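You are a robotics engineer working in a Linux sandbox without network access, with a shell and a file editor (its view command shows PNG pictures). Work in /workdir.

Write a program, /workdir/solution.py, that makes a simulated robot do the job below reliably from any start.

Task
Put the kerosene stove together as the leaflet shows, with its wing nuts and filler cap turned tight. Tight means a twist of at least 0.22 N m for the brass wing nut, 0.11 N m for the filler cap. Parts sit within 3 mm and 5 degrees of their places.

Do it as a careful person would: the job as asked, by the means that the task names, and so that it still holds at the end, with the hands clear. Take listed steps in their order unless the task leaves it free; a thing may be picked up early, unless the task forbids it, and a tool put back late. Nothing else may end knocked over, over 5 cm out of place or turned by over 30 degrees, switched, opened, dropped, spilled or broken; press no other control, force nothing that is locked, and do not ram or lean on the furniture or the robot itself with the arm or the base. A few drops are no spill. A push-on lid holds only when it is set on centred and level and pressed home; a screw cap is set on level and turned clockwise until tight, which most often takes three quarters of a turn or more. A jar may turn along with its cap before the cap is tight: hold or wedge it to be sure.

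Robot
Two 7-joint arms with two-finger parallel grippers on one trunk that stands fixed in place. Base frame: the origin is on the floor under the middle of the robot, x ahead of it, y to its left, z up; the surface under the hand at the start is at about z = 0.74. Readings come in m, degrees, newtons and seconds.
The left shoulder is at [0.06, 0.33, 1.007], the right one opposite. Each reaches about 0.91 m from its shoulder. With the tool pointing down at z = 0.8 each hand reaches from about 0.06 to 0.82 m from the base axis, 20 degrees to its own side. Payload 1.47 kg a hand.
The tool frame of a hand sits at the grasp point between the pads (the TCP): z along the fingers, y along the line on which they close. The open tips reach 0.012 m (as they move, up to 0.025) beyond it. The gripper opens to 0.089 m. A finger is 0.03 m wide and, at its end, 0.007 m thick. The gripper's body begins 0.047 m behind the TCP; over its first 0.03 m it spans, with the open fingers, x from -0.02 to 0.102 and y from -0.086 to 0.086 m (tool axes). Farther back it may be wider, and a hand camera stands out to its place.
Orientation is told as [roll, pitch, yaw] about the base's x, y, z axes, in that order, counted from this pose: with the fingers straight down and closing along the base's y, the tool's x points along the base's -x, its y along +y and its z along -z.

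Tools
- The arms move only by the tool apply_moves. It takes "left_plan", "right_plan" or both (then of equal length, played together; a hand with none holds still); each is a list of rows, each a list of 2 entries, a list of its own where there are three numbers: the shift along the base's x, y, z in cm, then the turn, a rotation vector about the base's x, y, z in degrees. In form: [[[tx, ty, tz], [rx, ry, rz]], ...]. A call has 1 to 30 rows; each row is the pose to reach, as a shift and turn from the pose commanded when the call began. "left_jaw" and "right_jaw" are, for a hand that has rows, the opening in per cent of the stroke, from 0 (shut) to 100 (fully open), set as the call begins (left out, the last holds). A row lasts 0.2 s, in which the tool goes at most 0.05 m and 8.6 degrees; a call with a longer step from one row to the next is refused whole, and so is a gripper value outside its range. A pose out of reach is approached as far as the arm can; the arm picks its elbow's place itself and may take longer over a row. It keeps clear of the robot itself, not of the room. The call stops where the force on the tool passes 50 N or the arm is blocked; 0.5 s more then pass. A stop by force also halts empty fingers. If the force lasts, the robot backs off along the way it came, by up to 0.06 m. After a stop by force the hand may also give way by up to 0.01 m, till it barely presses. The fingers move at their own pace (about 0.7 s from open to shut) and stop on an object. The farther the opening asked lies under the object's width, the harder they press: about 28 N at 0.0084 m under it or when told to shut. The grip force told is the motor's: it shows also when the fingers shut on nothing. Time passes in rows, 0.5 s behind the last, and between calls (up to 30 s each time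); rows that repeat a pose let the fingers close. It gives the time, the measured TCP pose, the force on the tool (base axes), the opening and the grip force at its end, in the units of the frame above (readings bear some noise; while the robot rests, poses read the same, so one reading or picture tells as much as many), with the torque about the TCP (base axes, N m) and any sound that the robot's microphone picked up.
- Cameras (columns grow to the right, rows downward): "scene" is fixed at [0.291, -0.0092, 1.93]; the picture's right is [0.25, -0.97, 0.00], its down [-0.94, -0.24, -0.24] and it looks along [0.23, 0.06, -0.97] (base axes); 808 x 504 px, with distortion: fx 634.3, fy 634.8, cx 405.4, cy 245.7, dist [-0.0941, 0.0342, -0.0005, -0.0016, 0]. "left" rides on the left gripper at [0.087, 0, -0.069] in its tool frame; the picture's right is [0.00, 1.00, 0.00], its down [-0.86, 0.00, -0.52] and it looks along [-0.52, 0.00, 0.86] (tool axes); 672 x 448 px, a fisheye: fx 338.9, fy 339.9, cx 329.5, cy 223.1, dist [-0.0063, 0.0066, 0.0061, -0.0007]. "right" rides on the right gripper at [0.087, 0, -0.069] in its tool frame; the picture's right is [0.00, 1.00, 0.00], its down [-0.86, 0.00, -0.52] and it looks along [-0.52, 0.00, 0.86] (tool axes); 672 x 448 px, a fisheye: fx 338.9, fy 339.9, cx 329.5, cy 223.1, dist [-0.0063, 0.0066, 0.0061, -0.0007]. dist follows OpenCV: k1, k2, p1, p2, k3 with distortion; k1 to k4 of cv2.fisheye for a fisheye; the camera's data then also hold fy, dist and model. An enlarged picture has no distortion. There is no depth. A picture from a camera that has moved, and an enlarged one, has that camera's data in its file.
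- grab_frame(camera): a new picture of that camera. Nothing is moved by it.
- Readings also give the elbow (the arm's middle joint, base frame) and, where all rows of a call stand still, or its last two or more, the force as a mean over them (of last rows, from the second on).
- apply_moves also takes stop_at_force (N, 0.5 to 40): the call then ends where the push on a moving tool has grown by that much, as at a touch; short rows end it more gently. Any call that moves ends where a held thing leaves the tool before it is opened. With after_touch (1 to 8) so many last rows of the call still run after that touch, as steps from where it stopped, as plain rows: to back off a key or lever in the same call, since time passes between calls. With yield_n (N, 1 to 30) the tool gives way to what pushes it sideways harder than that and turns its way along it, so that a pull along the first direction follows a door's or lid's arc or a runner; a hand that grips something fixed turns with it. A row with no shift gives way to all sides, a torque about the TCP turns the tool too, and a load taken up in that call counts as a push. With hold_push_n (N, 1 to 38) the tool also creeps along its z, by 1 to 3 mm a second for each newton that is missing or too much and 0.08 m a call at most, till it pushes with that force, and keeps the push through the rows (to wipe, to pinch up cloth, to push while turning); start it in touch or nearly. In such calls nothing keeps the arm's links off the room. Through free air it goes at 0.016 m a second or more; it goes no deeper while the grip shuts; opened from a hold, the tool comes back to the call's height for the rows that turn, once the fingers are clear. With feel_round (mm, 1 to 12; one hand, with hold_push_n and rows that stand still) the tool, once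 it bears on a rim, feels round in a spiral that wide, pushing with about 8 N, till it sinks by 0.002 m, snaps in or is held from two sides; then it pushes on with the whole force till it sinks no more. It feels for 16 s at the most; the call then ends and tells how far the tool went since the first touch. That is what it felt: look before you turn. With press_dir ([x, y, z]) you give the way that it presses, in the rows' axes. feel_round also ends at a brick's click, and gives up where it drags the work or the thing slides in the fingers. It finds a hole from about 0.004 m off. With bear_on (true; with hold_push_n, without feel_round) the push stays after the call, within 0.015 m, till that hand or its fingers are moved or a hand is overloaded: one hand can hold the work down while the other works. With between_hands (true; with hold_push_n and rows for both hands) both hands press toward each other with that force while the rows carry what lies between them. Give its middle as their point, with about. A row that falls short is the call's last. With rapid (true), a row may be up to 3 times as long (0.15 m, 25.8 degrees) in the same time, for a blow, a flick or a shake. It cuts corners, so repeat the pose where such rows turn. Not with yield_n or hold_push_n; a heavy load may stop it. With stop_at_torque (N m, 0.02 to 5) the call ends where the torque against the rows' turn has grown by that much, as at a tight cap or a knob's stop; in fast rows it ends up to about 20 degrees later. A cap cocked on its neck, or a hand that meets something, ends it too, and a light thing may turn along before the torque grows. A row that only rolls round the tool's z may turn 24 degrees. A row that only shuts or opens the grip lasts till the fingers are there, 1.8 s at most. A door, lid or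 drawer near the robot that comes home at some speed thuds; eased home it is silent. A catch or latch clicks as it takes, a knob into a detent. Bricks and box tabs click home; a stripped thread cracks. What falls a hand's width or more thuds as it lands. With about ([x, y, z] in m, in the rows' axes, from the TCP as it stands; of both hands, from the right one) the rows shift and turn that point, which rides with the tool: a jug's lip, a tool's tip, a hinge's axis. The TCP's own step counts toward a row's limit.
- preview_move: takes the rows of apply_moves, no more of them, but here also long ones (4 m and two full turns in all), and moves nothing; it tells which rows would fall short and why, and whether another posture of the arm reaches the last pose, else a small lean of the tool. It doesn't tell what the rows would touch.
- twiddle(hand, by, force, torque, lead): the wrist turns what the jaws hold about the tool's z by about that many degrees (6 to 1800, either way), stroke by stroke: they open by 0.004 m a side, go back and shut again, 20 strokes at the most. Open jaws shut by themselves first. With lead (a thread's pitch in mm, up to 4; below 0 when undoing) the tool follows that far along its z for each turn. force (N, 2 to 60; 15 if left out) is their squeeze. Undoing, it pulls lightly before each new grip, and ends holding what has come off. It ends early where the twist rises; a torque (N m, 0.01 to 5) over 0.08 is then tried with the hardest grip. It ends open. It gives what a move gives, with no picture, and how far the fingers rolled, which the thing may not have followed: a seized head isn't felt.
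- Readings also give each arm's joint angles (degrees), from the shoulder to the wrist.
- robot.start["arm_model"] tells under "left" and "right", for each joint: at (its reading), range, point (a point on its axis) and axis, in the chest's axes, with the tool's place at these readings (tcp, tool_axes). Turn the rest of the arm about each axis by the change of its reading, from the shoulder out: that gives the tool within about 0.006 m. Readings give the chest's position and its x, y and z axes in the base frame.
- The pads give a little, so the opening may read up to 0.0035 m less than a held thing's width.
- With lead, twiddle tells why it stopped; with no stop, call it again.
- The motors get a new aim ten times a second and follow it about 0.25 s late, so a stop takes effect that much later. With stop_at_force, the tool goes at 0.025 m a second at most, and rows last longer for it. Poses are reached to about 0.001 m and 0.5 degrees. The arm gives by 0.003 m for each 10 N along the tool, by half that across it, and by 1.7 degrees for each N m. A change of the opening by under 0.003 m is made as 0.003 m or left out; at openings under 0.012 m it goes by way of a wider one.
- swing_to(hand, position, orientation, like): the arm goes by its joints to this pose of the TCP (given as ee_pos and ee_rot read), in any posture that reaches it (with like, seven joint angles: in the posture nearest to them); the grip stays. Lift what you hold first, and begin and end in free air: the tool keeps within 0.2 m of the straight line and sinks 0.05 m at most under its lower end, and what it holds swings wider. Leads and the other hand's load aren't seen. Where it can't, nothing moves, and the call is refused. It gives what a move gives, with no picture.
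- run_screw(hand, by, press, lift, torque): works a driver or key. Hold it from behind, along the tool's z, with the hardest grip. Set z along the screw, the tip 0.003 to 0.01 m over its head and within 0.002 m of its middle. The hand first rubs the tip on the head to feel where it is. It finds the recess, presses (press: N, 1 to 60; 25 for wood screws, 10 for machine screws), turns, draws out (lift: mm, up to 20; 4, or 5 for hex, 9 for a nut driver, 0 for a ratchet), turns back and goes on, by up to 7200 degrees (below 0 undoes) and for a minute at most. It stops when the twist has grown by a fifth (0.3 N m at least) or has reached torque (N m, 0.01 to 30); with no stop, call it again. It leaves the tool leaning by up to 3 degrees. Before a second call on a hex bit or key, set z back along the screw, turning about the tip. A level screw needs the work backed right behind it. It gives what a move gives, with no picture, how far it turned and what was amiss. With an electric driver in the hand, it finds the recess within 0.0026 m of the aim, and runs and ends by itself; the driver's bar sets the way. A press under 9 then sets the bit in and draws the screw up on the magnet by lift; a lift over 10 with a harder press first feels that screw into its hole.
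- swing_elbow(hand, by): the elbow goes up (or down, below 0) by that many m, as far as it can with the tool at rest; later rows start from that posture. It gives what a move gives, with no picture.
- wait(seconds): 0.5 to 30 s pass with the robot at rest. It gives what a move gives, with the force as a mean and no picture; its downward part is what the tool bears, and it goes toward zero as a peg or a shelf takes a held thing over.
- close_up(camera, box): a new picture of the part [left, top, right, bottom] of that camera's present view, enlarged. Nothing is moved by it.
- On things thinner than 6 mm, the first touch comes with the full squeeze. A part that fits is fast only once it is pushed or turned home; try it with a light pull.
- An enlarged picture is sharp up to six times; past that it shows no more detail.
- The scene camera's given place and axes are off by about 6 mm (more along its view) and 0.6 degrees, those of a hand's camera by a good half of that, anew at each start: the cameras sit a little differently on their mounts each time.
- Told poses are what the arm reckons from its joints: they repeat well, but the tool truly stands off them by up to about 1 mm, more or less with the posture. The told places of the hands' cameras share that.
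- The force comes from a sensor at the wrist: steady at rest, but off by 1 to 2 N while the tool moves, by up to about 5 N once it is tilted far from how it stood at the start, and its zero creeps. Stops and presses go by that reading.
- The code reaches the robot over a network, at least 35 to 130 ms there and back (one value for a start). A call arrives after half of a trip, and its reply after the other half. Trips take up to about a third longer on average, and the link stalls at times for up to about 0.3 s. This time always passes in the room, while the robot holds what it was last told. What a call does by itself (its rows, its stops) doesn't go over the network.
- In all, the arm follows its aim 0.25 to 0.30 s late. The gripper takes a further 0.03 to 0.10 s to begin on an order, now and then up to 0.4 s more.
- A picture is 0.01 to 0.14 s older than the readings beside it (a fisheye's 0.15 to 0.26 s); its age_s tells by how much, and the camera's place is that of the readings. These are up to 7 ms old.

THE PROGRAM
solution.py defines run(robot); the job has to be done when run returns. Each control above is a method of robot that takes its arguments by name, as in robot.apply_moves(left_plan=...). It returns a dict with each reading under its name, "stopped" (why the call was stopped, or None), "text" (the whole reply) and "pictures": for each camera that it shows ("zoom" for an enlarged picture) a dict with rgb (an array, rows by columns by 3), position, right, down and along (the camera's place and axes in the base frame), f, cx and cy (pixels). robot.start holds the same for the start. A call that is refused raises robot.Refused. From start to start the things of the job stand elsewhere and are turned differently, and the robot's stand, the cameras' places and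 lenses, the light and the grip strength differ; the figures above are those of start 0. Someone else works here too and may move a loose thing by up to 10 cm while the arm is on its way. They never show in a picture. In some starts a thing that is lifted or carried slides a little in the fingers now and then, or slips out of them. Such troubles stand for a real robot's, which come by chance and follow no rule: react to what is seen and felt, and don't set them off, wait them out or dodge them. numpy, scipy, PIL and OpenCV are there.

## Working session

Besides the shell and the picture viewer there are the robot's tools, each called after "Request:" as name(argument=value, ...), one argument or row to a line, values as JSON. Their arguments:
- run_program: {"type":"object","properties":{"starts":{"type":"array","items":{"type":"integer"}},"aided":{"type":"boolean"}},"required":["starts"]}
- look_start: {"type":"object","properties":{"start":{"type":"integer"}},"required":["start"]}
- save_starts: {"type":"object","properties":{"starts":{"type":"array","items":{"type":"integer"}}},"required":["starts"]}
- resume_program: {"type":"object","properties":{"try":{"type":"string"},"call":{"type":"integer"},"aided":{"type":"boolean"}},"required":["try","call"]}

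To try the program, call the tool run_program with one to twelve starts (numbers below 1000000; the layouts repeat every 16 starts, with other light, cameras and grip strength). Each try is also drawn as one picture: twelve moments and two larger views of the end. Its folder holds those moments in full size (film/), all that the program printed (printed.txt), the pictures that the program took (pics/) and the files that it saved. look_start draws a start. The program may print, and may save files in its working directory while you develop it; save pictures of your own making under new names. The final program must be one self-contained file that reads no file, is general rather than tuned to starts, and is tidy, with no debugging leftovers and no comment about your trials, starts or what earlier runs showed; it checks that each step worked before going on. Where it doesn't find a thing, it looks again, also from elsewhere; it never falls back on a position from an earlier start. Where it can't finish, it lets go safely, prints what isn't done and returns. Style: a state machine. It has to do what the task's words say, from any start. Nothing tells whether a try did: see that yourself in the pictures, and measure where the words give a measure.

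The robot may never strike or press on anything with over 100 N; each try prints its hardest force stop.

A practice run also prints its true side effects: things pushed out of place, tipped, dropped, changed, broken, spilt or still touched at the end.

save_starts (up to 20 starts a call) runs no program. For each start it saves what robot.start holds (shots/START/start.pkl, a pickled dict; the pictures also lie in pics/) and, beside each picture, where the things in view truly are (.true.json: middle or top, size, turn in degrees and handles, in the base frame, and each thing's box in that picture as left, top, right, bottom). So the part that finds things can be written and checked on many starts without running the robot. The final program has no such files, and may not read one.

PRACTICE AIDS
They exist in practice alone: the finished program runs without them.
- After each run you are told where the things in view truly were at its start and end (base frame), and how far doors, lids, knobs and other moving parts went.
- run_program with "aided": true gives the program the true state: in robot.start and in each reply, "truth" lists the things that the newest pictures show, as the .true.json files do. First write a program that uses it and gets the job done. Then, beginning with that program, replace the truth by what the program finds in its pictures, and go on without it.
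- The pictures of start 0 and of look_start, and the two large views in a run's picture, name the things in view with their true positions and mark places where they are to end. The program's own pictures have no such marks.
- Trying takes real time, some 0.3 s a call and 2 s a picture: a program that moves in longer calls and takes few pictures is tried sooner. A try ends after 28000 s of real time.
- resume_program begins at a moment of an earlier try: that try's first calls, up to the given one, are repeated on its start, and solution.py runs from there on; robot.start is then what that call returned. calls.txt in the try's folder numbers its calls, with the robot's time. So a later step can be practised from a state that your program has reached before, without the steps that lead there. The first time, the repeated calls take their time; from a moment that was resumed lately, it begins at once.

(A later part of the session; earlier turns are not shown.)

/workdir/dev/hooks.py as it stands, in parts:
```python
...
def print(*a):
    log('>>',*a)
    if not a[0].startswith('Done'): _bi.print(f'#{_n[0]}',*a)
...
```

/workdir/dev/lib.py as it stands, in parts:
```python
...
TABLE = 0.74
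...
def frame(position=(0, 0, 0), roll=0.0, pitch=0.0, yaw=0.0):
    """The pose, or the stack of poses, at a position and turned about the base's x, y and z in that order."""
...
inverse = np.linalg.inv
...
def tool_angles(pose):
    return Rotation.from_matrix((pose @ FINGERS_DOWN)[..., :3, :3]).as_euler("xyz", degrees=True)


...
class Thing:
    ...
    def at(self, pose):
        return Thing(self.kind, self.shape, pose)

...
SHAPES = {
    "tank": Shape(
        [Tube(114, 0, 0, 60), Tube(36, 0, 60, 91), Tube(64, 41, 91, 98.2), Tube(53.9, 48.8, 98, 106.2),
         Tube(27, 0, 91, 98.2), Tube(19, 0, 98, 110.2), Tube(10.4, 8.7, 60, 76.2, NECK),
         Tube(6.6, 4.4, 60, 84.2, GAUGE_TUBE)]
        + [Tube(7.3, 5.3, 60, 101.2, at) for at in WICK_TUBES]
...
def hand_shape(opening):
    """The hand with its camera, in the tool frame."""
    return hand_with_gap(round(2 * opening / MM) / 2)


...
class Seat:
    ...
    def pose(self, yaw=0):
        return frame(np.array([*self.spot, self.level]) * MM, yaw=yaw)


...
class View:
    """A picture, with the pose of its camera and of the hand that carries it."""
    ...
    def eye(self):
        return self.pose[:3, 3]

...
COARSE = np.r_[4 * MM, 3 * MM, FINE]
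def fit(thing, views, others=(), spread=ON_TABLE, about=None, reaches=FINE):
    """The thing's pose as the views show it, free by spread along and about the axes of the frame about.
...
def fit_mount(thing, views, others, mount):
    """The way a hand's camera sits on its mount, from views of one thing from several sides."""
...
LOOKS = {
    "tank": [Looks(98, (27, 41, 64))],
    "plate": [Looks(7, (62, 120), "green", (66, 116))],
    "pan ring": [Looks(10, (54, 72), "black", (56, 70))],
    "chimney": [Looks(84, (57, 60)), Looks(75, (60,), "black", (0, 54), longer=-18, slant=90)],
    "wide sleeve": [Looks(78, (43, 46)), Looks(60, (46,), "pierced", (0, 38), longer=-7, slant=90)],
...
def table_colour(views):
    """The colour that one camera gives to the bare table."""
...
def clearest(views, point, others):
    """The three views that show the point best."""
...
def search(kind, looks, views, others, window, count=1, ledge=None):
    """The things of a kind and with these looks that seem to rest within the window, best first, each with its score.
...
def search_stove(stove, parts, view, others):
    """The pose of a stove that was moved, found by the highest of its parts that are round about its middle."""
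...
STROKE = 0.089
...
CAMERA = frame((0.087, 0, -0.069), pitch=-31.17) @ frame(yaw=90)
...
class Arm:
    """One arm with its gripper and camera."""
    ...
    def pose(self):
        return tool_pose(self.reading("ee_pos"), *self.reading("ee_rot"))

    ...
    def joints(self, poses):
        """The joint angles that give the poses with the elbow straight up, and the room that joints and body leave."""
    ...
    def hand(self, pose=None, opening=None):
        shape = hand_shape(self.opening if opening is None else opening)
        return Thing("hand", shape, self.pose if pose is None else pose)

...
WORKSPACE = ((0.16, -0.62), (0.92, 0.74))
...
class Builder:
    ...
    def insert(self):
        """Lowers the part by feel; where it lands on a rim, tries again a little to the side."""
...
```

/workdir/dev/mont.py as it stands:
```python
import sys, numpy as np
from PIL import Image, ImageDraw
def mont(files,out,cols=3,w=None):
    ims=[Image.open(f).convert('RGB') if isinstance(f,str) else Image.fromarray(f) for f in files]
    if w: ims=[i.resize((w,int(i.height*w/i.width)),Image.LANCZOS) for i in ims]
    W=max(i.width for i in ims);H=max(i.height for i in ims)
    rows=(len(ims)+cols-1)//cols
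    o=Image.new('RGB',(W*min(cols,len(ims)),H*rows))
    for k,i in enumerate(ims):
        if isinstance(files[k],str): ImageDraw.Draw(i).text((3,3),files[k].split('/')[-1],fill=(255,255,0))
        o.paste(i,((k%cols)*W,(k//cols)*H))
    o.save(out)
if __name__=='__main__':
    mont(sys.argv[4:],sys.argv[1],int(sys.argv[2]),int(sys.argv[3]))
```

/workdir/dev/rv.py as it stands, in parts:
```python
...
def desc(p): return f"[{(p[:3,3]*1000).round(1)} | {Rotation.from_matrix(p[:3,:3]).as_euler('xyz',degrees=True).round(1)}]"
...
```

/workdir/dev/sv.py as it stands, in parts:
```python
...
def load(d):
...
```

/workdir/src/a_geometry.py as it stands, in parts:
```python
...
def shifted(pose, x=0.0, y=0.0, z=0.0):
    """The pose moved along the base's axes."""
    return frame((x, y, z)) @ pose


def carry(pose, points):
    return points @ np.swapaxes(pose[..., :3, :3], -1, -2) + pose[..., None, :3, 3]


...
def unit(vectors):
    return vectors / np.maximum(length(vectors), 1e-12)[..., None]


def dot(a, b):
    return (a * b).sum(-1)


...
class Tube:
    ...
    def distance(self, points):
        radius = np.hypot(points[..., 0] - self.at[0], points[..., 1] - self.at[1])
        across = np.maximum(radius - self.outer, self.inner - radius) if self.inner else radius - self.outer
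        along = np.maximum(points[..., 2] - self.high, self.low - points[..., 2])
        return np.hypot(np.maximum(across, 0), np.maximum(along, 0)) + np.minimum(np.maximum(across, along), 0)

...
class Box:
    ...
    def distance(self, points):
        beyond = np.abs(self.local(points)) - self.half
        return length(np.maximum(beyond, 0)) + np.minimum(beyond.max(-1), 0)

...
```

```bash
cd /workdir/dev && cat > nv.py <<'EOF'
# views of a run without a log
import sys, json, glob, os
sys.path.insert(0,'/workdir/dev')
from rv import *
def nview(run,n,w=0.02,mount=np.eye(4),white=None):
    f=glob.glob(f'/workdir/runs/{run}/kept/{n:03d}_*.json')[0][:-5]
    j=json.load(open(f+'.json')); j['rgb']=np.array(Image.open(f+'.png').convert('RGB')); j.setdefault('f',j.get('fx'))
    v=View(j,None,mount,white)
    if j.get('model')=='fisheye': nview.pose=v.told@inverse(CAMERA)
    v.hand=Thing('hand',hand_shape(w),nview.pose)
    return v
EOF
cat > /tmp/t1.py <<'EOF'
from nv import *
run='052_start126'
tank=Thing('tank',SHAPES['tank'],frame((0.653,0.205,TABLE),yaw=-92))
for n in (69,79,82,91,95,103,106,118,126,129,140,148,167,169,177,180):
    v=nview(run,n)
    h=v.hand.pose
    try:
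        p,m=fit(tank,[v],[],reaches=COARSE)
        if m.share<0.5: 
            p2,m2=search_stove(tank,[tank],v,[])
            if m2.share>m.share: p,m=p2,m2
    except Exception as e: print(e); continue
    print(n,'hand',(h[:3,3]*1000).round(),tool_angles(h).round(),'tank',desc(p),round(m.share,2),m.count)
    if m.share>0.5 and m.count>50: tank.pose=p
EOF
PYTHONPATH=$PYTHONPATH:/workdir/dev python /tmp/t1.py
```

```text
69 hand [559. 208. 959.] [  -0.   -0. -152.] tank [[652.4 203.6 740.1] | [  0.  -0. -92.]] 0.82 841
79 hand [518. 218. 960.] [  -0.   -0. -152.] tank [[620.3 207.5 740.1] | [  0.   -0.  -96.9]] 0.84 815
82 hand [ 578.  292. 1009.] [  0. -45.  43.] tank [[620.5 210.  740.1] | [ -0.  -0. -97.]] 0.74 304
91 hand [ 567.  302. 1009.] [  0. -45.  43.] tank [[618.5 211.8 740.1] | [ -0.   -0.  -98.4]] 0.26 114
95 hand [411. 544. 914.] [ -0.  -0. -93.] tank [[535.6 382.1 740. ] | [  -0.   -0. -100.]] 0.15 63
103 hand [ 540.  181. 1048.] [   0.   -0. -128.] tank [[618.1 215.2 740. ] | [  0.   -0.  -93.7]] 0.75 800
106 hand [ 587.  202. 1048.] [   0.   -0. -153.] tank [[617.4 215.5 740. ] | [  0.   -0.  -93.6]] 0.71 853
118 hand [409. 512. 914.] [   0.   -0. -123.] tank [[583.7 201.7 740. ] | [  -0.    -0.  -117.8]] 0.41 241
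126 hand [ 615.  181. 1047.] [ -0.  -0. -93.] tank [[599.4 224.3 740. ] | [  -0.     0.  -104.4]] 0.74 879
129 hand [ 590.  192. 1048.] [   0.   -0. -104.] tank [[599.6 223.7 740. ] | [  -0.     0.  -104.5]] 0.74 890
140 hand [408. 480. 914.] [ -0.   0. -78.] tank [[526.6 367.7 740. ] | [   0.    -0.  -125.8]] 0.12 60
148 hand [ 623.  201. 1047.] [ -0.   0. 137.] tank [[595.9 228.8 740. ] | [   0.   -0. -105.]] 0.61 714
167 hand [408. 449. 916.] [-0.  0. 72.] tank [[548.4 384.7 740.1] | [   0.    -0.  -120.1]] 0.4 366
169 hand [387. 447. 915.] [-0.  0. 78.] tank [[547.5 384.9 740. ] | [   0.    -0.  -120.4]] 0.39 371
177 hand [ 632.  232. 1049.] [  -0.    0. -172.] tank [[541.1 385.9 740. ] | [  0.    0.  -80.8]] 0.37 470
180 hand [ 576.  393. 1048.] [  -0.    0. -172.] tank [[540.6 383.9 740.1] | [  -0.     0.  -123.1]] 0.44 514
```

```bash
cd /workdir/runs/052_start125/kept && ls *.png | tr '\n' ' ' | sed 's/.png//g' | cut -c1-1500; echo; cd ../../052_start129/kept && ls *.png | tr '\n' ' ' | sed 's/.png//g'
```

```text
000_left 000_right 000_scene 009_left 011_left 014_left 016_left 018_left 024_right 026_right 029_right 031_right 033_right 037_zoom 039_zoom 042_zoom 044_zoom 050_zoom 052_zoom 055_zoom 057_zoom 061_zoom 065_zoom 069_zoom 075_right 076_zoom 085_zoom 096_left 097_zoom 105_left 108_left 109_zoom 116_left 118_zoom 124_zoom 127_left 128_zoom 135_left 137_zoom 143_zoom 147_left 148_zoom 155_left 157_zoom 163_zoom 166_left 167_zoom 173_left 176_zoom 182_zoom 184_left 185_zoom 192_left 194_zoom 201_zoom 203_left 204_zoom 210_left 212_zoom 219_zoom 221_left 222_zoom 230_left 232_zoom 299_left 301_zoom 368_zoom 375_left 376_zoom 383_left 385_zoom 450_left 452_zoom 518_zoom 525_left 526_zoom 533_left 535_zoom 599_zoom 601_left 602_zoom 604_left 605_zoom 609_left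 610_zoom 612_left 613_zoom 617_left 619_left 622_left 625_zoom 627_zoom 630_zoom 632_zoom 634_zoom 638_zoom 640_left 642_left 644_left 646_left 648_left 652_right 654_right 657_right 659_right 661_right 665_left 667_left 669_left 672_zoom 674_zoom 676_left 678_left 680_left 683_left 685_left 689_right 691_right 693_right 695_right 697_right 701_left 703_left 705_left 707_zoom 709_zoom 711_left 714_left 716_left 718_left 720_left 724_right 726_right 728_right 730_right 732_right 736_left 738_left 740_left 742_zoom 746_zoom 748_left 750_left 752_left 754_left 756_left 760_right 762_right 764_right 766_right 768_right 

000_left 000_right 000_scene 009_left 011_left 014_left 016_left 018_left 023_right 026_right 028_right 031_right 033_right 036_zoom 038_zoom 041_zoom 046_zoom 052_zoom 055_zoom 057_zoom 060_zoom 064_zoom 068_zoom 072_zoom 074_left 075_zoom 082_left 085_zoom 091_zoom 094_left 095_zoom 102_left 104_zoom 111_zoom 113_left 114_zoom 121_left 123_zoom 130_zoom 132_left 133_zoom 140_left 142_zoom 149_zoom 154_right 155_zoom 162_right 164_zoom 170_zoom 173_right 174_zoom 180_right 182_zoom 189_zoom 194_left 195_zoom 203_left 205_left 206_zoom 213_zoom 223_right 224_zoom 230_right 231_zoom 238_right 239_zoom 245_right 246_zoom 253_right 254_zoom 260_right 261_zoom 267_right 268_zoom 
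```

```bash
cd /workdir/runs/052_start125/kept && python /workdir/dev/mont.py /tmp/m.png 4 400 096_left.png 105_left.png 116_left.png 230_left.png 232_zoom.png 299_left.png 301_zoom.png 599_zoom.png; cd /workdir/runs/052_start129/kept && python /workdir/dev/mont.py /tmp/m2.png 4 400 194_left.png 195_zoom.png 203_left.png 206_zoom.png 213_zoom.png 223_right.png 224_zoom.png 268_zoom.png
cat > /tmp/t2.py <<'EOF'
from nv import *
run='052_start125'
tank=Thing('tank',SHAPES['tank'],frame((0.570,0.059,TABLE),yaw=-87))
for n in (96,105,116,135,155,230,299,383):
    v=nview(run,n)
    h=v.hand.pose
    p,m=fit(tank,[v],[],reaches=COARSE)
    print(n,'hand',(h[:3,3]*1000).round(),tool_angles(h).round(),'tank',desc(p),round(m.share,2),m.count,[round(fit(tank.at(tank.pose@frame(yaw=y)),[v],[],reaches=COARSE)[1].share,2) for y in (30,60,120,180)])
EOF
cd /workdir/dev; PYTHONPATH=$PYTHONPATH:/workdir/dev python /tmp/t2.py
```

```text
96 hand [ 531.  140. 1009.] [  -0.  -45. -130.] tank [[568.9  57.4 740. ] | [  0.  -0. -86.]] 0.32 342 [0.25, 0.28, 0.31, 0.26]
105 hand [ 522.  150. 1009.] [   0.  -45. -130.] tank [[568.4  58.3 740. ] | [ -0.    0.  -86.3]] 0.33 360 [0.26, 0.29, 0.33, 0.3]
116 hand [ 541.   78. 1047.] [ -0.  -0. 153.] tank [[570.7  59.3 740. ] | [ -0.   -0.  -87.4]] 0.31 369 [0.3, 0.28, 0.31, 0.28]
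135 hand [ 543.   40. 1048.] [ 0.  0. 33.] tank [[571.1  59.2 740. ] | [ -0.    0.  -86.3]] 0.36 421 [0.27, 0.28, 0.35, 0.29]
155 hand [ 573.   26. 1048.] [ 0. -0. 93.] tank [[571.   58.6 740. ] | [  0.    0.  -88.2]] 0.35 408 [0.27, 0.28, 0.34, 0.28]
230 hand [ 456.   48. 1024.] [  0. -59.  18.] tank [[568.8  57.5 740. ] | [ -0.  -0. -89.]] 0.34 330 [0.25, 0.2, 0.3, 0.21]
299 hand [ 455.   47. 1025.] [  0. -59.  18.] tank [[568.9  57.1 740. ] | [ -0.   -0.  -88.9]] 0.37 346 [0.25, 0.22, 0.32, 0.21]
383 hand [ 458.   42. 1025.] [  -1.   54. -148.] tank [[567.8  59.8 740. ] | [ -0.   -0.  -85.2]] 0.35 422 [0.3, 0.29, 0.36, 0.3]
```

View /tmp/m.png

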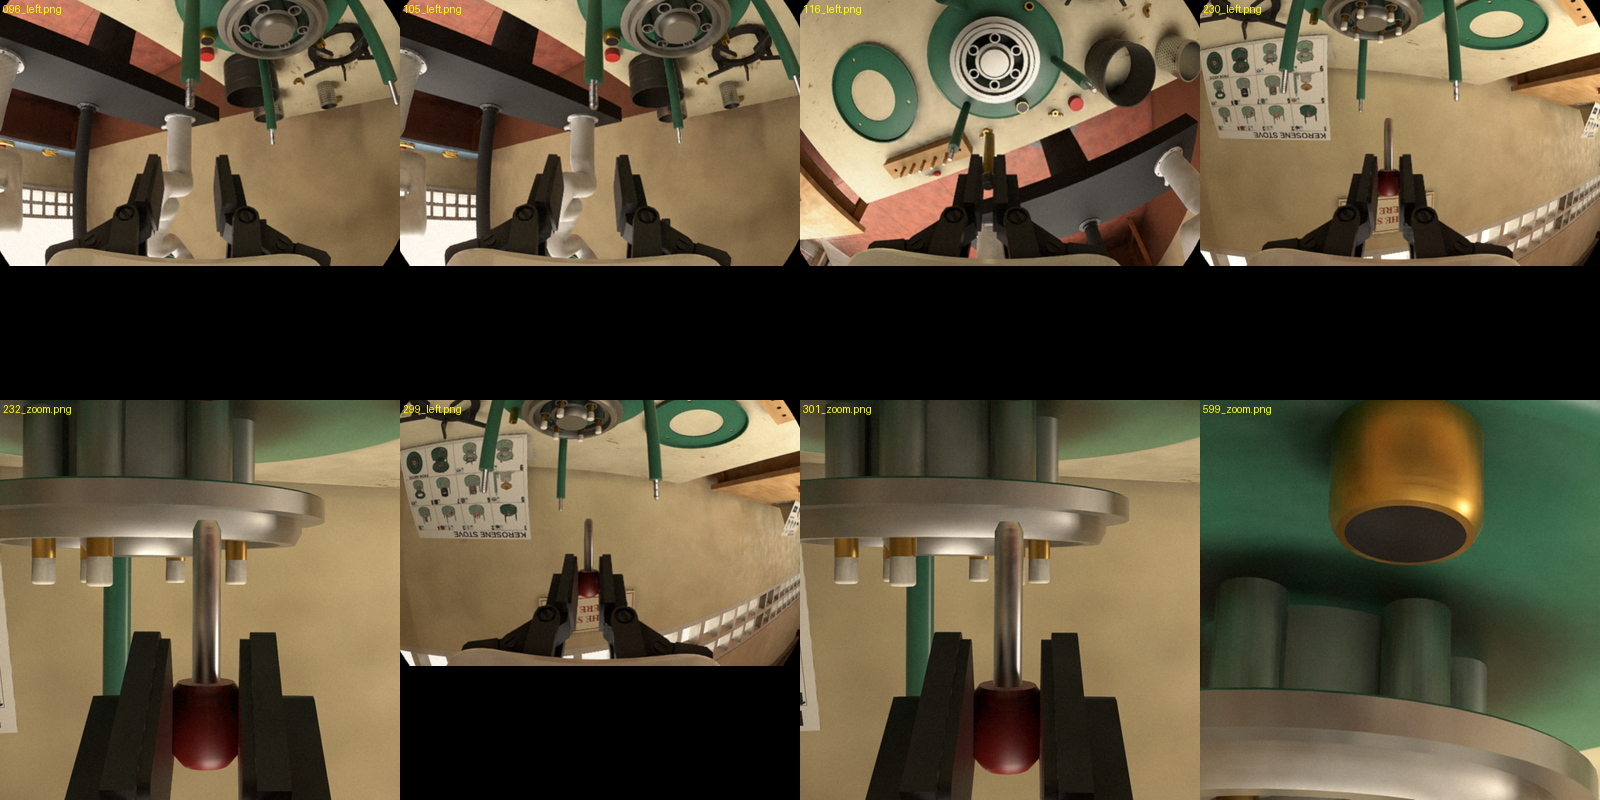

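View /tmp/m2.png

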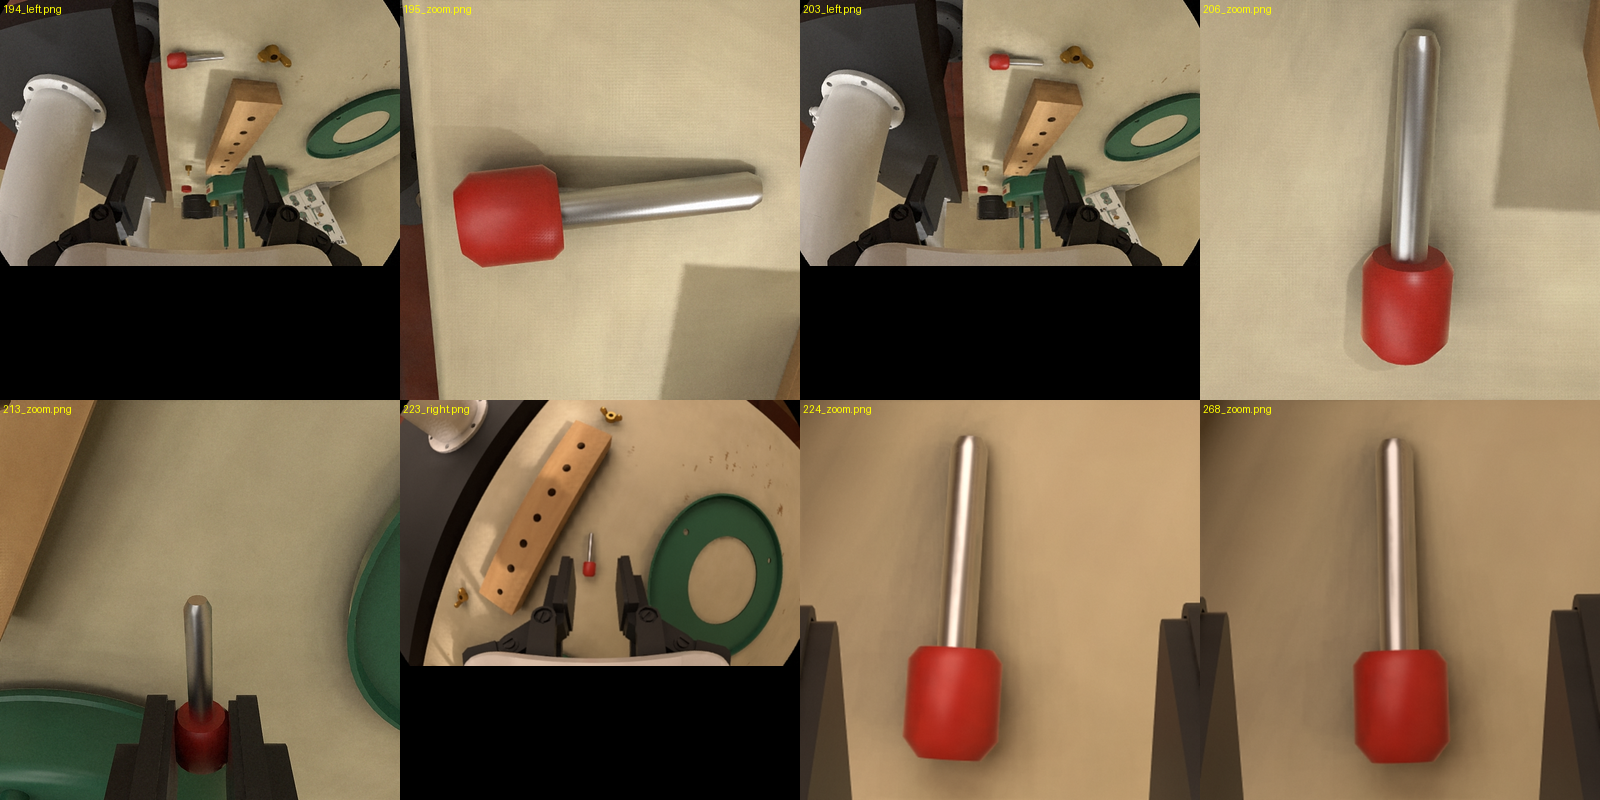

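```bash
cd /workdir/dev; sed -i "s/    if j.get('model')=='fisheye': nview.pose=/    nview.pose=/" nv.py
cat > /tmp/t3.py <<'EOF'
from nv import *
import time
def pics(run): return sorted({int(os.path.basename(f)[:3]) for f in glob.glob(f'/workdir/runs/{run}/kept/*.json')})[1:]
for run in sys.argv[1:]:
    ns=pics(run)
    L=[nview(run,n,STROKE) for n in ns[:5]]; R=[nview(run,n,STROKE) for n in ns[5:10]]
    for vs in (L,R):
        w=table_colour(vs)
        for v in vs: v.white=w
    found=search('tank',*LOOKS['tank'],L+R,[],WORKSPACE); tank=found[0][1]
    print(run,'found',round(found[0][0],2),desc(tank.pose))
    for vs,cl in ((R,ns[10:14]),(L,ns[14:18])):
        close=[nview(run,n,STROKE) for n in cl]
        pose,mount,m=fit_mount(tank,close+clearest(vs,tank.middle+(0,0,0.01),[]),[],np.eye(4))
        tank.pose=pose
        for v in vs+close: v.pose=v.told@mount
        t=time.time()
        alt=[fit(tank.at(pose@frame(yaw=y)),close,[])[1] for y in range(0,360,60)]
        print('  ',desc(pose),desc(mount),round(m.share,2),[(round(a.share,3),a.count) for a in alt],round(time.time()-t,1))
EOF
PYTHONPATH=$PYTHONPATH:/workdir/dev python /tmp/t3.py 052_start125 052_start126 052_start129 052_start130
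```

```text
052_start125 found 0.38 [[580.3  51.6 740.1] | [  0.    0.  152.3]]
   [[575.8  50.5 740.1] | [ -0.   0. 150.]] [[-1.6 -0.2  8.4] | [-0.2  0.1 -0.2]] 0.71 [(0.681, 3390), (0.595, 2580), (0.753, 3773), (0.584, 2530), (0.684, 3425), (0.579, 2567)] 1.2
   [[575.9  51.5 740.3] | [ -0.1   0.  150. ]] [[ 4.6  0.3 -6. ] | [ 0.2  0.2 -0.4]] 0.75 [(0.772, 3920), (0.633, 3062), (0.847, 4306), (0.63, 3055), (0.778, 3950), (0.634, 3037)] 1.2
052_start126 found 0.49 [[651.9 204.8 740. ] | [  0.   -0.  -93.3]]
   [[652.2 205.6 739.8] | [ -0.   -0.  -91.9]] [[-2.2  1.   2.6] | [-0.2  0.1 -0.1]] 0.84 [(0.789, 3938), (0.57, 2806), (0.727, 3622), (0.568, 2802), (0.722, 3601), (0.575, 2836)] 1.0
   [[652.3 204.6 739.9] | [ -0.  -0. -92.]] [[-0.3 -1.5  0.2] | [-0.1 -0.1 -0.2]] 0.76 [(0.821, 4095), (0.582, 2859), (0.765, 3783), (0.582, 2889), (0.759, 3770), (0.592, 2911)] 1.1
052_start129 found 0.4 [[410.8   9.3 740. ] | [ -0.  -0. -89.]]
   [[410.7   8.5 739.9] | [ -0.   -0.  -88.4]] [[ 0.2 -0.7 -8.2] | [-0.1  0.   0.4]] 0.82 [(0.873, 4393), (0.662, 3083), (0.793, 3985), (0.655, 3083), (0.795, 3978), (0.649, 3094)] 0.9
   [[410.8   9.3 739.6] | [ -0.    0.1 -88.4]] [[ 1.   1.8 -8.8] | [-0.1  0.1 -0.1]] 0.84 [(0.677, 3319), (0.504, 2382), (0.625, 3095), (0.504, 2332), (0.626, 3051), (0.502, 2353)] 1.0
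052_start130 found 0.49 [[638.5  76.4 739.8] | [  0.    0.  177.2]]
   [[638.5  76.5 739.9] | [  0.    0.  177.8]] [[ 0.7 -0.1 -7.2] | [-0.1 -0.1  0.3]] 0.83 [(0.835, 4156), (0.621, 2946), (0.767, 3838), (0.615, 2931), (0.763, 3812), (0.617, 2929)] 1.0
   [[637.8  77.1 739.8] | [ -0.    0.  177.9]] [[-1.5 -1.  -3. ] | [-0.1  0.1 -0.7]] 0.84 [(0.759, 3857), (0.572, 2695), (0.688, 3493), (0.57, 2678), (0.692, 3492), (0.572, 2686)] 1.3
```

```bash
cd /workdir && sed -n 240,345p src/a_geometry.py; cat > /tmp/t4.py <<'EOF'
from nv import *
run='052_start129'
tank=Thing('tank',SHAPES['tank'],frame((0.411,0.009,TABLE),yaw=-88))
def links(side,pose):
    a=Arm.__new__(Arm); a.outward=1 if side=='left' else -1; a.shoulder=np.array([0.06,0.33*a.outward,1.007])
    q,room=a.joints(pose); qq=np.radians(q*np.where(np.arange(7)%2,1,-a.outward))
    heading,slope=qq[0],qq[1]+qq[3]
    f=np.array([np.sin(slope)*np.cos(heading),np.sin(slope)*np.sin(heading),np.cos(slope)])
    along=pose[:3,2]; hub=pose[:3,3]-0.247*along; wrist=hub-0.076*unit(f-dot(f,along)*along)
    return q.round(),room.round(),hub,wrist,f
for n in (223,230,238,245,253,260,267):
    v=nview(run,n); h=shifted(v.hand.pose,z=-0.095)
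    q,room,hub,wrist,f=links('right',h)
    pts=wrist-np.outer([0,0.03,0.06,0.1,0.15],f)
    print(n,(h[:3,3]*1000).round(),tool_angles(h).round(),q,room,'hub',(hub*1000).round(),'wrist',(wrist*1000).round(),f.round(2),(tank.distance(pts,0.3)*1000).round(),(tank.distance(carry(h,hand_shape(0.028).skin)).min()*1000).round())
EOF
cd dev; PYTHONPATH=$PYTHONPATH:/workdir/dev python /tmp/t4.py; ls ../runs/052_start129/film; sed -n 192,238p ../runs/052_start129/calls.txt | tr '\n' ';'
```

```text
class Shape:
    """Solids, for what a thing fills and hides, and edges, for what a camera sees of it.

    It looks the same again after a turn about z by its period; a round shape has none. It is found by its heart.
    """

    def __init__(self, solids, edges=(), flanks=(), period=None, step=7 * MM, heart=None):
        self.solids, self.flanks, self.period = solids, flanks, period
        self.edges = np.vstack([np.zeros((0, 6)), *edges])
        self.skin = np.vstack([solid.skin(step) for solid in solids])
        self.radius = length(self.skin[:, :2]).max()
        self.bounds = self.skin.min(0), self.skin.max(0)
        self.middle = np.mean(self.bounds, 0)
        self.heart = np.array([0, 0, heart or self.middle[2]])
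        self.reach = length(self.skin - self.middle).max()


@dataclass(eq=False)
class Thing:
    kind: str
    shape: Shape
    pose: np.ndarray

    @property
    def position(self):
        return self.pose[:3, 3]

    @property
    def middle(self):
        return self.pose[:3, :3] @ self.shape.middle + self.position

    @property
    def standing(self):
        return lean(self.pose) < 45

    @property
    def spot(self):
        """The level frame on the table under the heart; a lying thing's top points along its x."""
        heart = self.pose[:3, :3] @ self.shape.heart + self.position
        return frame((*heart[:2], TABLE), yaw=bearing(self.pose[:3, 2 if abs(self.pose[2, 2]) < 0.9 else 0]))

    @property
    def top(self):
        return self.pose[:3, 2] * self.shape.bounds[1][2] + self.position

    @property
    def skin(self):
        return carry(self.pose, self.shape.skin)

    @property
    def edges(self):
        return carry(self.pose, self.shape.edges[:, :3])

    def at(self, pose):
        return Thing(self.kind, self.shape, pose)

    def extent(self, margin):
        """The lowest and the highest corner of an upright box round the thing."""
        half = np.abs(self.pose[:3, :3]) @ (self.shape.bounds[1] - self.shape.middle) + margin
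        return self.middle - half, self.middle + half

    def distance(self, points, within=0.05):
        """How far the points are from the thing, told up to a limit."""
        local = (points - self.position) @ self.pose[:3, :3]
        near = ((local > self.shape.bounds[0] - within) & (local < self.shape.bounds[1] + within)).all(-1)
        distances = np.full(near.shape, within)
        if near.any():
            local = local[near]
            distances[near] = np.minimum(within, np.min([solid.distance(local) for solid in self.shape.solids], 0))
        return distances

    def hides(self, points, rays, reach):
        inward = inverse(self.pose)
        points, rays = carry(inward, points), rays @ inward[:3, :3].T
        return np.any([solid.hides(points, rays, reach) for solid in self.shape.solids], 0)

    def joined(self, parts):
        """The thing with the parts on it, as one thing to look at."""
        parts = [part.at(inverse(self.pose) @ part.pose) for part in parts]
        shape = copy.copy(self.shape)
        shape.solids = shape.solids + parts
        shape.edges = np.vstack([shape.edges] + [
            np.hstack([part.edges, part.shape.edges[:, 3:] @ part.pose[:3, :3].T]) for part in parts])
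        return Thing(self.kind, shape, self.pose)


def overlaps(thing, others):
    """Whether the thing reaches into one of the others, or is one of them seen twice."""
    return any(other.distance(thing.skin).min() < -4 * MM
               or (other.kind == thing.kind and length(other.middle - thing.middle) < 8 * MM) for other in others)


def hidden(points, eyes, blockers):
    """Whether one of the blockers stands between each point and its eye."""
    points, eyes = np.broadcast_arrays(points, eyes)
    rays, reach, blocked = unit(eyes - points), length(eyes - points), np.zeros(len(points), bool)
    for blocker in blockers:
        along = np.clip(dot(blocker.middle - points, rays), 0, reach)
        near = ~blocked & (length(points + along[:, None] * rays - blocker.middle) < 1.2 * blocker.shape.reach)
        if near.any():
            blocked[near] = blocker.hides(points[near], rays[near], reach[near])
    return blocked
223 [386. 239. 771.] [ -0.  35. -60.] [  53.   44.    0.   92.   52.   42. -107.] 30.0 hub [456. 116. 974.] wrist [384.  96. 986.] [ 0.42  0.55 -0.72] [ 41.  58.  82. 118. 166.] 23.0
230 [378. 234. 770.] [ -0.  35. -65.] [  54.   42.    0.   97.   56.   37. -106.] 25.0 hub [438. 106. 972.] wrist [365.  91. 985.] [ 0.39  0.54 -0.75] [ 34.  58.  86. 124. 173.] 17.0
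238 [379. 235. 771.] [  0.  35. -64.] [  54.   42.    0.   96.   56.   38. -106.] 26.0 hub [440. 108. 973.] wrist [366.  92. 985.] [ 0.39  0.54 -0.75] [ 34.  58.  85. 124. 173.] 18.0
245 [379. 236. 771.] [  0.  35. -65.] [  54.   42.    0.   97.   57.   37. -106.] 25.0 hub [438. 106. 973.] wrist [364.  91. 985.] [ 0.39  0.54 -0.75] [ 34.  58.  85. 124. 173.] 18.0
253 [379. 235. 771.] [ -0.  35. -64.] [  54.   42.    0.   96.   55.   38. -106.] 26.0 hub [441. 108. 973.] wrist [368.  91. 985.] [ 0.39  0.54 -0.75] [ 35.  58.  85. 124. 173.] 18.0
260 [379. 235. 770.] [ -0.  35. -64.] [  54.   42.    0.   96.   56.   38. -106.] 26.0 hub [441. 107. 973.] wrist [368.  91. 985.] [ 0.39  0.54 -0.75] [ 34.  58.  85. 123. 172.] 18.0
267 [377. 236. 771.] [  0.  35. -65.] [  54.   42.    0.   97.   57.   37. -106.] 25.0 hub [436. 107. 973.] wrist [363.  92. 985.] [ 0.39  0.54 -0.75] [ 34.  58.  86. 125. 174.] 19.0
00_0s.png
01_19s.png
02_50s.png
03_73s.png
04_96s.png
05_144s.png
06_174s.png
07_222s.png
08_268s.png
09_317s.png
10_402s.png
11_460s.png
192 388.3 s apply_moves;193 392.7 s apply_moves;194 393.7 s apply_moves;195 395.3 s apply_moves;196 396.7 s apply_moves;197 396.7 s grab_frame;198 396.9 s close_up;199 397.9 s apply_moves;200 402.3 s apply_moves;201 403.3 s apply_moves;202 404.9 s apply_moves;203 406.2 s apply_moves;204 406.4 s grab_frame;205 406.6 s close_up;206 407.6 s apply_moves;207 412.0 s apply_moves;208 413.0 s apply_moves;209 414.4 s apply_moves;210 415.7 s apply_moves;211 415.8 s grab_frame;212 415.9 s close_up;213 416.9 s apply_moves;214 421.4 s apply_moves;215 422.4 s apply_moves;216 424.0 s apply_moves;217 425.3 s apply_moves;218 425.4 s grab_frame;219 425.5 s close_up;220 426.5 s apply_moves;221 431.1 s apply_moves;222 432.0 s apply_moves;223 433.4 s apply_moves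;224 434.9 s apply_moves;225 434.9 s grab_frame;226 435.1 s close_up;227 436.4 s apply_moves;228 441.0 s apply_moves;229 442.0 s apply_moves;230 443.4 s apply_moves;231 444.8 s apply_moves;232 444.9 s grab_frame;233 445.1 s close_up;234 446.2 s apply_moves;235 450.8 s apply_moves;236 451.7 s apply_moves;237 453.3 s apply_moves;238 459.8 s apply_moves;
```

```bash
cd /workdir && sed -n 1,30p src/a_geometry.py && cat dev/mock.py && (cd dev; cp lib.py /tmp/lib_old.py; time python mock.py 64 65 66 67 68 69 70 71 > /tmp/mock_old_a.txt 2>&1 & cd /workdir/dev; python mock.py 72 73 74 75 76 77 78 79 > /tmp/mock_old_b.txt 2>&1; wait); tail -3 /tmp/mock_old_a.txt | cut -c1-400
```

```text
"""Puts the kerosene stove together with a two-armed robot.

The hand cameras find every part by its colour and then fit its edges to a model of it. A small planner
chooses hand, grip and path. A state machine works through the leaflet and checks each step before the next.
Lengths are in metres (in the shape tables in millimetres), angles in degrees, poses are 4 x 4 matrices.
"""
import copy
import functools
import itertools
import math
from dataclasses import dataclass, replace
from enum import Enum

import cv2
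import numpy as np
from scipy.spatial.transform import Rotation

MM = 0.001
TABLE = 0.74


class Trouble(Exception):
    """A step did not work out; the text says why."""


class NoWay(Trouble):
    """A hand can't get to where it is to go, and hasn't moved."""


# ---------------------------------------------------------------------------------------------- geometry
# offline planning bench: ideal arms
import sys, pickle, json, time, os
sys.path.insert(0,'/workdir/dev')
from lib import *
np.set_printoptions(precision=3,suppress=True,linewidth=170)
class Fake:
    class Refused(Exception): pass
    def __init__(s,start): s.start=start
def put(b,a,pose,w=None):
    a.aim=pose; b.link.readings[a.side+'_ee_pos']=pose[:3,3]; b.link.readings[a.side+'_ee_rot']=tool_angles(pose)
    if w is not None: b.link.readings[a.side+'_width']=w
def layout(s):
    b=Builder(Fake(pickle.load(open(f'/workdir/shots/0/start.pkl','rb')))); B=b.bench
    B.things=[Thing(k,SHAPES[k],p) for k,p in pickle.load(open(f'/workdir/dev/layout{s}.pk','rb'))]
    if not B.all('wick'): B.things+=[Thing('wick',SHAPES['wick'],B.all('rack')[0].pose@frame(np.array(h)*MM)) for h in RACK_HOLES]
    for w in B.all('wick'): B.holders[w]=B.all('rack')[0]
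    for a in b.arms: put(b,a,a.rest_pose)
    B.stake_out(footprint(*B.things))
    return b
def route(B,a,goal,w): return B.route(a,np.array([a.aim,goal]),w,B.obstacles(a),a.load)
def play(b,name):
    B=b.bench; out=[]; cpu=0; n=0
    while b.seats and n<40:
        seat=b.seats[0]; t0=time.time(); n+=1
        try: e=b.planner.fetch_tank_near() or b.planner.next_errand(seat)
        except Trouble as t:
            out.append(f'FAIL {t}'); b.seats.pop(0)
            if 'tank' in str(t): break
            [B.forget(x) for x in B.loose(seat.kind)[:1]]; continue
        a,th=e.arm,e.thing; t1=time.time()-t0
        for o in b.arms:
            if o is not a: put(b,o,o.rest_pose)
        h=shifted(th.pose@e.grip.pose,z=e.grip.lift); r1=route(B,a,h,e.grip.opening); put(b,a,h,e.grip.width)
        a.load=Load(th,inverse(e.grip.pose),e.grip); h2=shifted(e.goal@e.grip.pose,z=e.seat.hover*MM); r2=route(B,a,h2,e.grip.width) if not e.grip.draws else 1; a.load=None
        put(b,a,h2,e.grip.release); d=length(e.goal[:2,3]-th.position[:2]); B.put(th,e.goal); B.holders.pop(th,None)
        tilt=180-lean(h)
        o=f"{th.kind[:4]}:{a.side[0]}{e.effort:.1f}"+(f"/{tilt:.0f}°" if tilt>2 else '')+(f">{180-lean(h2):.0f}°" if abs(180-lean(h2)-tilt)>2 else '')+('' if r1 is not None and r2 is not None else ' NOROUTE')+(f' cpu{t1:.0f}' if t1>3 else '')
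        if e.seat is ON_THE_TABLE: o=f'[{o} by {d*1000:.0f}]'
        else:
            B.holders[th]=B.tank; b.seats.pop(0)
            if seat.thread:
                try: a,hi,lo=b.planner.turning_room(th,th.position+(0,0,(seat.thread.slack+seat.thread.tips+2)*MM+0.024),seat.thread); o+=f'({a.side[0]}{hi-lo:.0f})'
                except Trouble as t: o+=' FAIL turn'
        out.append(o)
    print(name,' '.join(out),flush=True)
if __name__=='__main__':
    for s in map(int,sys.argv[1:]): play(layout(s),s)
69 wick:l1.7/10° wick:l2.0/10° wick:l2.1 wick:l2.2 wick:l2.2 wick:l1.8/10° [rack:l2.8 by 36] dips:l10.7/35°>48° cap:l1.2 NOROUTE(r70) narr:r0.4 spre:r0.4 wide:r2.4 chim:r1.5 [nut:l2.0/10° by 79] [nut:l3.8/10° cpu3 by 225] [plat:l4.8>8° by 32] plat:l0.9/24°>17° nut:l1.3(l220) nut:l2.3/10°(l220) nut:r2.6/10°(r220) pan :r0.0
70 wick:l1.1 wick:l1.1 wick:l1.0 wick:l1.0 wick:l1.0 wick:l1.0 FAIL no hand can bring the dipstick to its place cap:r0.3(r75) narr:r2.4/10° spre:r2.9/10° wide:l2.8 NOROUTE chim:l1.5 [nut:r2.4 by 108] [nut:r1.1 by 240] [plat:l1.8>8° by 110] plat:l0.9/20°>17° nut:l2.7(l220) nut:l1.1(l220) nut:r0.9(l220) pan :r2.3
71 [chim:l0.0 by 29] [nut:r1.6 by 233] [nut:l4.2/10° by 236] [tank:l1.1 by 35] [tank:l1.5 by 40] wick:l0.8 wick:l0.8 wick:l0.8 wick:l0.8 wick:l0.8 wick:l0.8 [dips:l15.0/45° cpu30 by 625] dips:r10.3/25°>58° cap:l0.0(r75) narr:r3.0/10° spre:r0.3 wide:r1.4 chim:l1.5 [nut:r1.7 cpu3 by 87] [nut:r0.3 by 397] [plat:l1.6>8° by 71] plat:l0.9/24°>17° nut:l2.6/10° cpu4(l220) nut:l2.0/10°(l220) nut:r1.0(l220)
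real	3m50.042s
user	3m48.161s
sys	0m0.407s
```

```bash
cd /workdir && grep -c . /tmp/mock_old_a.txt /tmp/mock_old_b.txt; grep -o "^[0-9]* \|FAIL[^:]*" /tmp/mock_old_[ab].txt -h | tr '\n' ' '; tail -2 /tmp/mock_old_b.txt | cut -c1-200; cat dev/lay.py dev/lay2.py | head -50; ls -la dev/layout7[0-3].pk; ls runs | tail -60 | tr '\n' ' '
```

```text
/tmp/mock_old_a.txt:8
/tmp/mock_old_b.txt:8
64  65  66  67  68  69  70  FAIL no hand can bring the dipstick to its place cap 71  72  73  74  75  76  77  78  79  78 [tank:l1.0 by 41] wick:l0.9 wick:l0.9 wick:l1.0 wick:l1.0 wick:l1.0 wick:l1.2 dips:l10.0/35°>48° cap:l0.8(l75) narr:r5.0/20° spre:r5.1/30° wide:l1.4 chim:l1.5 [nut:l1.9 by 470] [nut:r1.5 by 103] [p
79 wick:l1.4 wick:l1.5/10° wick:l1.7 wick:l1.8 wick:l1.8 wick:l1.5/10° dips:r10.7/34°>48° cap:r0.0(l70) narr:r1.1 spre:l0.9 wide:r2.3 chim:l1.5 [plat:l2.6>8° by 79] plat:l0.9/24°>17° nut:l2.7/10°(l220
import pickle, json, numpy as np
from PIL import Image
ims=[]
for s in range(16):
    d=pickle.load(open(f'shots/{s}/start.pkl','rb'))
    ims.append(d['pictures']['scene']['rgb'])
    T={}
    for c in ('scene','left','right'):
        for t in json.load(open(f'shots/{s}/pics/000_{c}.true.json'))['things']:
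            T[(t['name'],tuple(t['centre']))]=t
    print('---',s, d['left_ee_pos'], d['right_ee_pos'], d['chest position'], d['pictures']['scene']['position'], d['pictures']['scene']['rgb'].shape,d['pictures']['left']['rgb'].shape, d['pictures']['left']['f'])
    w=[t for k,t in T.items() if k[0]=='stove wick']
    print('  wicks',len(w),w[0]['centre'],w[-1]['centre'],w[0]['yaw'],w[0]['size'])
    for k,t in T.items():
        if k[0]!='stove wick': print('  ',t['name'],t['centre'],t['size'],t['yaw'],t['tilt'])
for g in range(4):
    sub=[np.array(Image.fromarray(i).resize((808,504))) for i in ims[4*g:4*g+4]]
    Image.fromarray(np.vstack([np.hstack(sub[:2]),np.hstack(sub[2:])])).save(f'v/lay{g}.png')
from sv import *
for s in map(int,sys.argv[1:]):
    V,T=load(f'runs/014_start{s}'); W=((0.16,-0.62),(0.92,0.74))
    (sc,tank),=search('tank',V,[],W)
    for vs in (V[:5],V[5:]):
        p,m,ma=fit_mount(tank,clearest(vs,tank.position+(0,0,.1),[],5),[],np.eye(4))
        for v in vs: v.pose=v.told@m
        if vs[0] is V[0]: tank.pose=p
    things=[tank]
    for k,n in list(PARTS.items())[1:]:
        things+=[t for sc,t in search(k,V,things,W,n)]
    rack=[t for t in things if t.kind=='rack'][0]
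    ws=wicks_in(rack,V,things); things+=ws
    print(s,[round(1000*min(length(w.position[:2]-t['centre'][:2]) for t in T if 'wick' in t['name']),1).item() for w in ws])
    pickle.dump([(t.kind,t.pose) for t in things],open(f'dev/layout{s-16}.pk','wb'))
-rw-r--r-- 1 agent agent 2166 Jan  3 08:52 dev/layout70.pk
-rw-r--r-- 1 agent agent 2339 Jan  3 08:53 dev/layout71.pk
-rw-r--r-- 1 agent agent 2339 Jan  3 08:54 dev/layout72.pk
-rw-r--r-- 1 agent agent 2339 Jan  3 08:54 dev/layout73.pk
042_start73 042_start74 042_start75 043_start66 043_start70 044_start68 044_start73 045_start76 045_start77 045_start78 045_start79 045_start80 045_start81 045_start82 045_start83 045_start84 045_start85 045_start86 045_start87 046_start88 046_start89 046_start90 046_start91 046_start92 046_start93 046_start94 046_start95 046_start96 046_start97 046_start98 046_start99 047_start89 047_start94 049_start95 049_start98 050_start112 050_start113 050_start114 050_start115 050_start116 050_start117 050_start118 050_start119 050_start120 050_start121 050_start122 050_start123 051_start124 052_start125 052_start126 052_start127 052_start128 052_start129 052_start130 052_start131 052_start132 052_start133 052_start134 052_start135 052_start136 
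```

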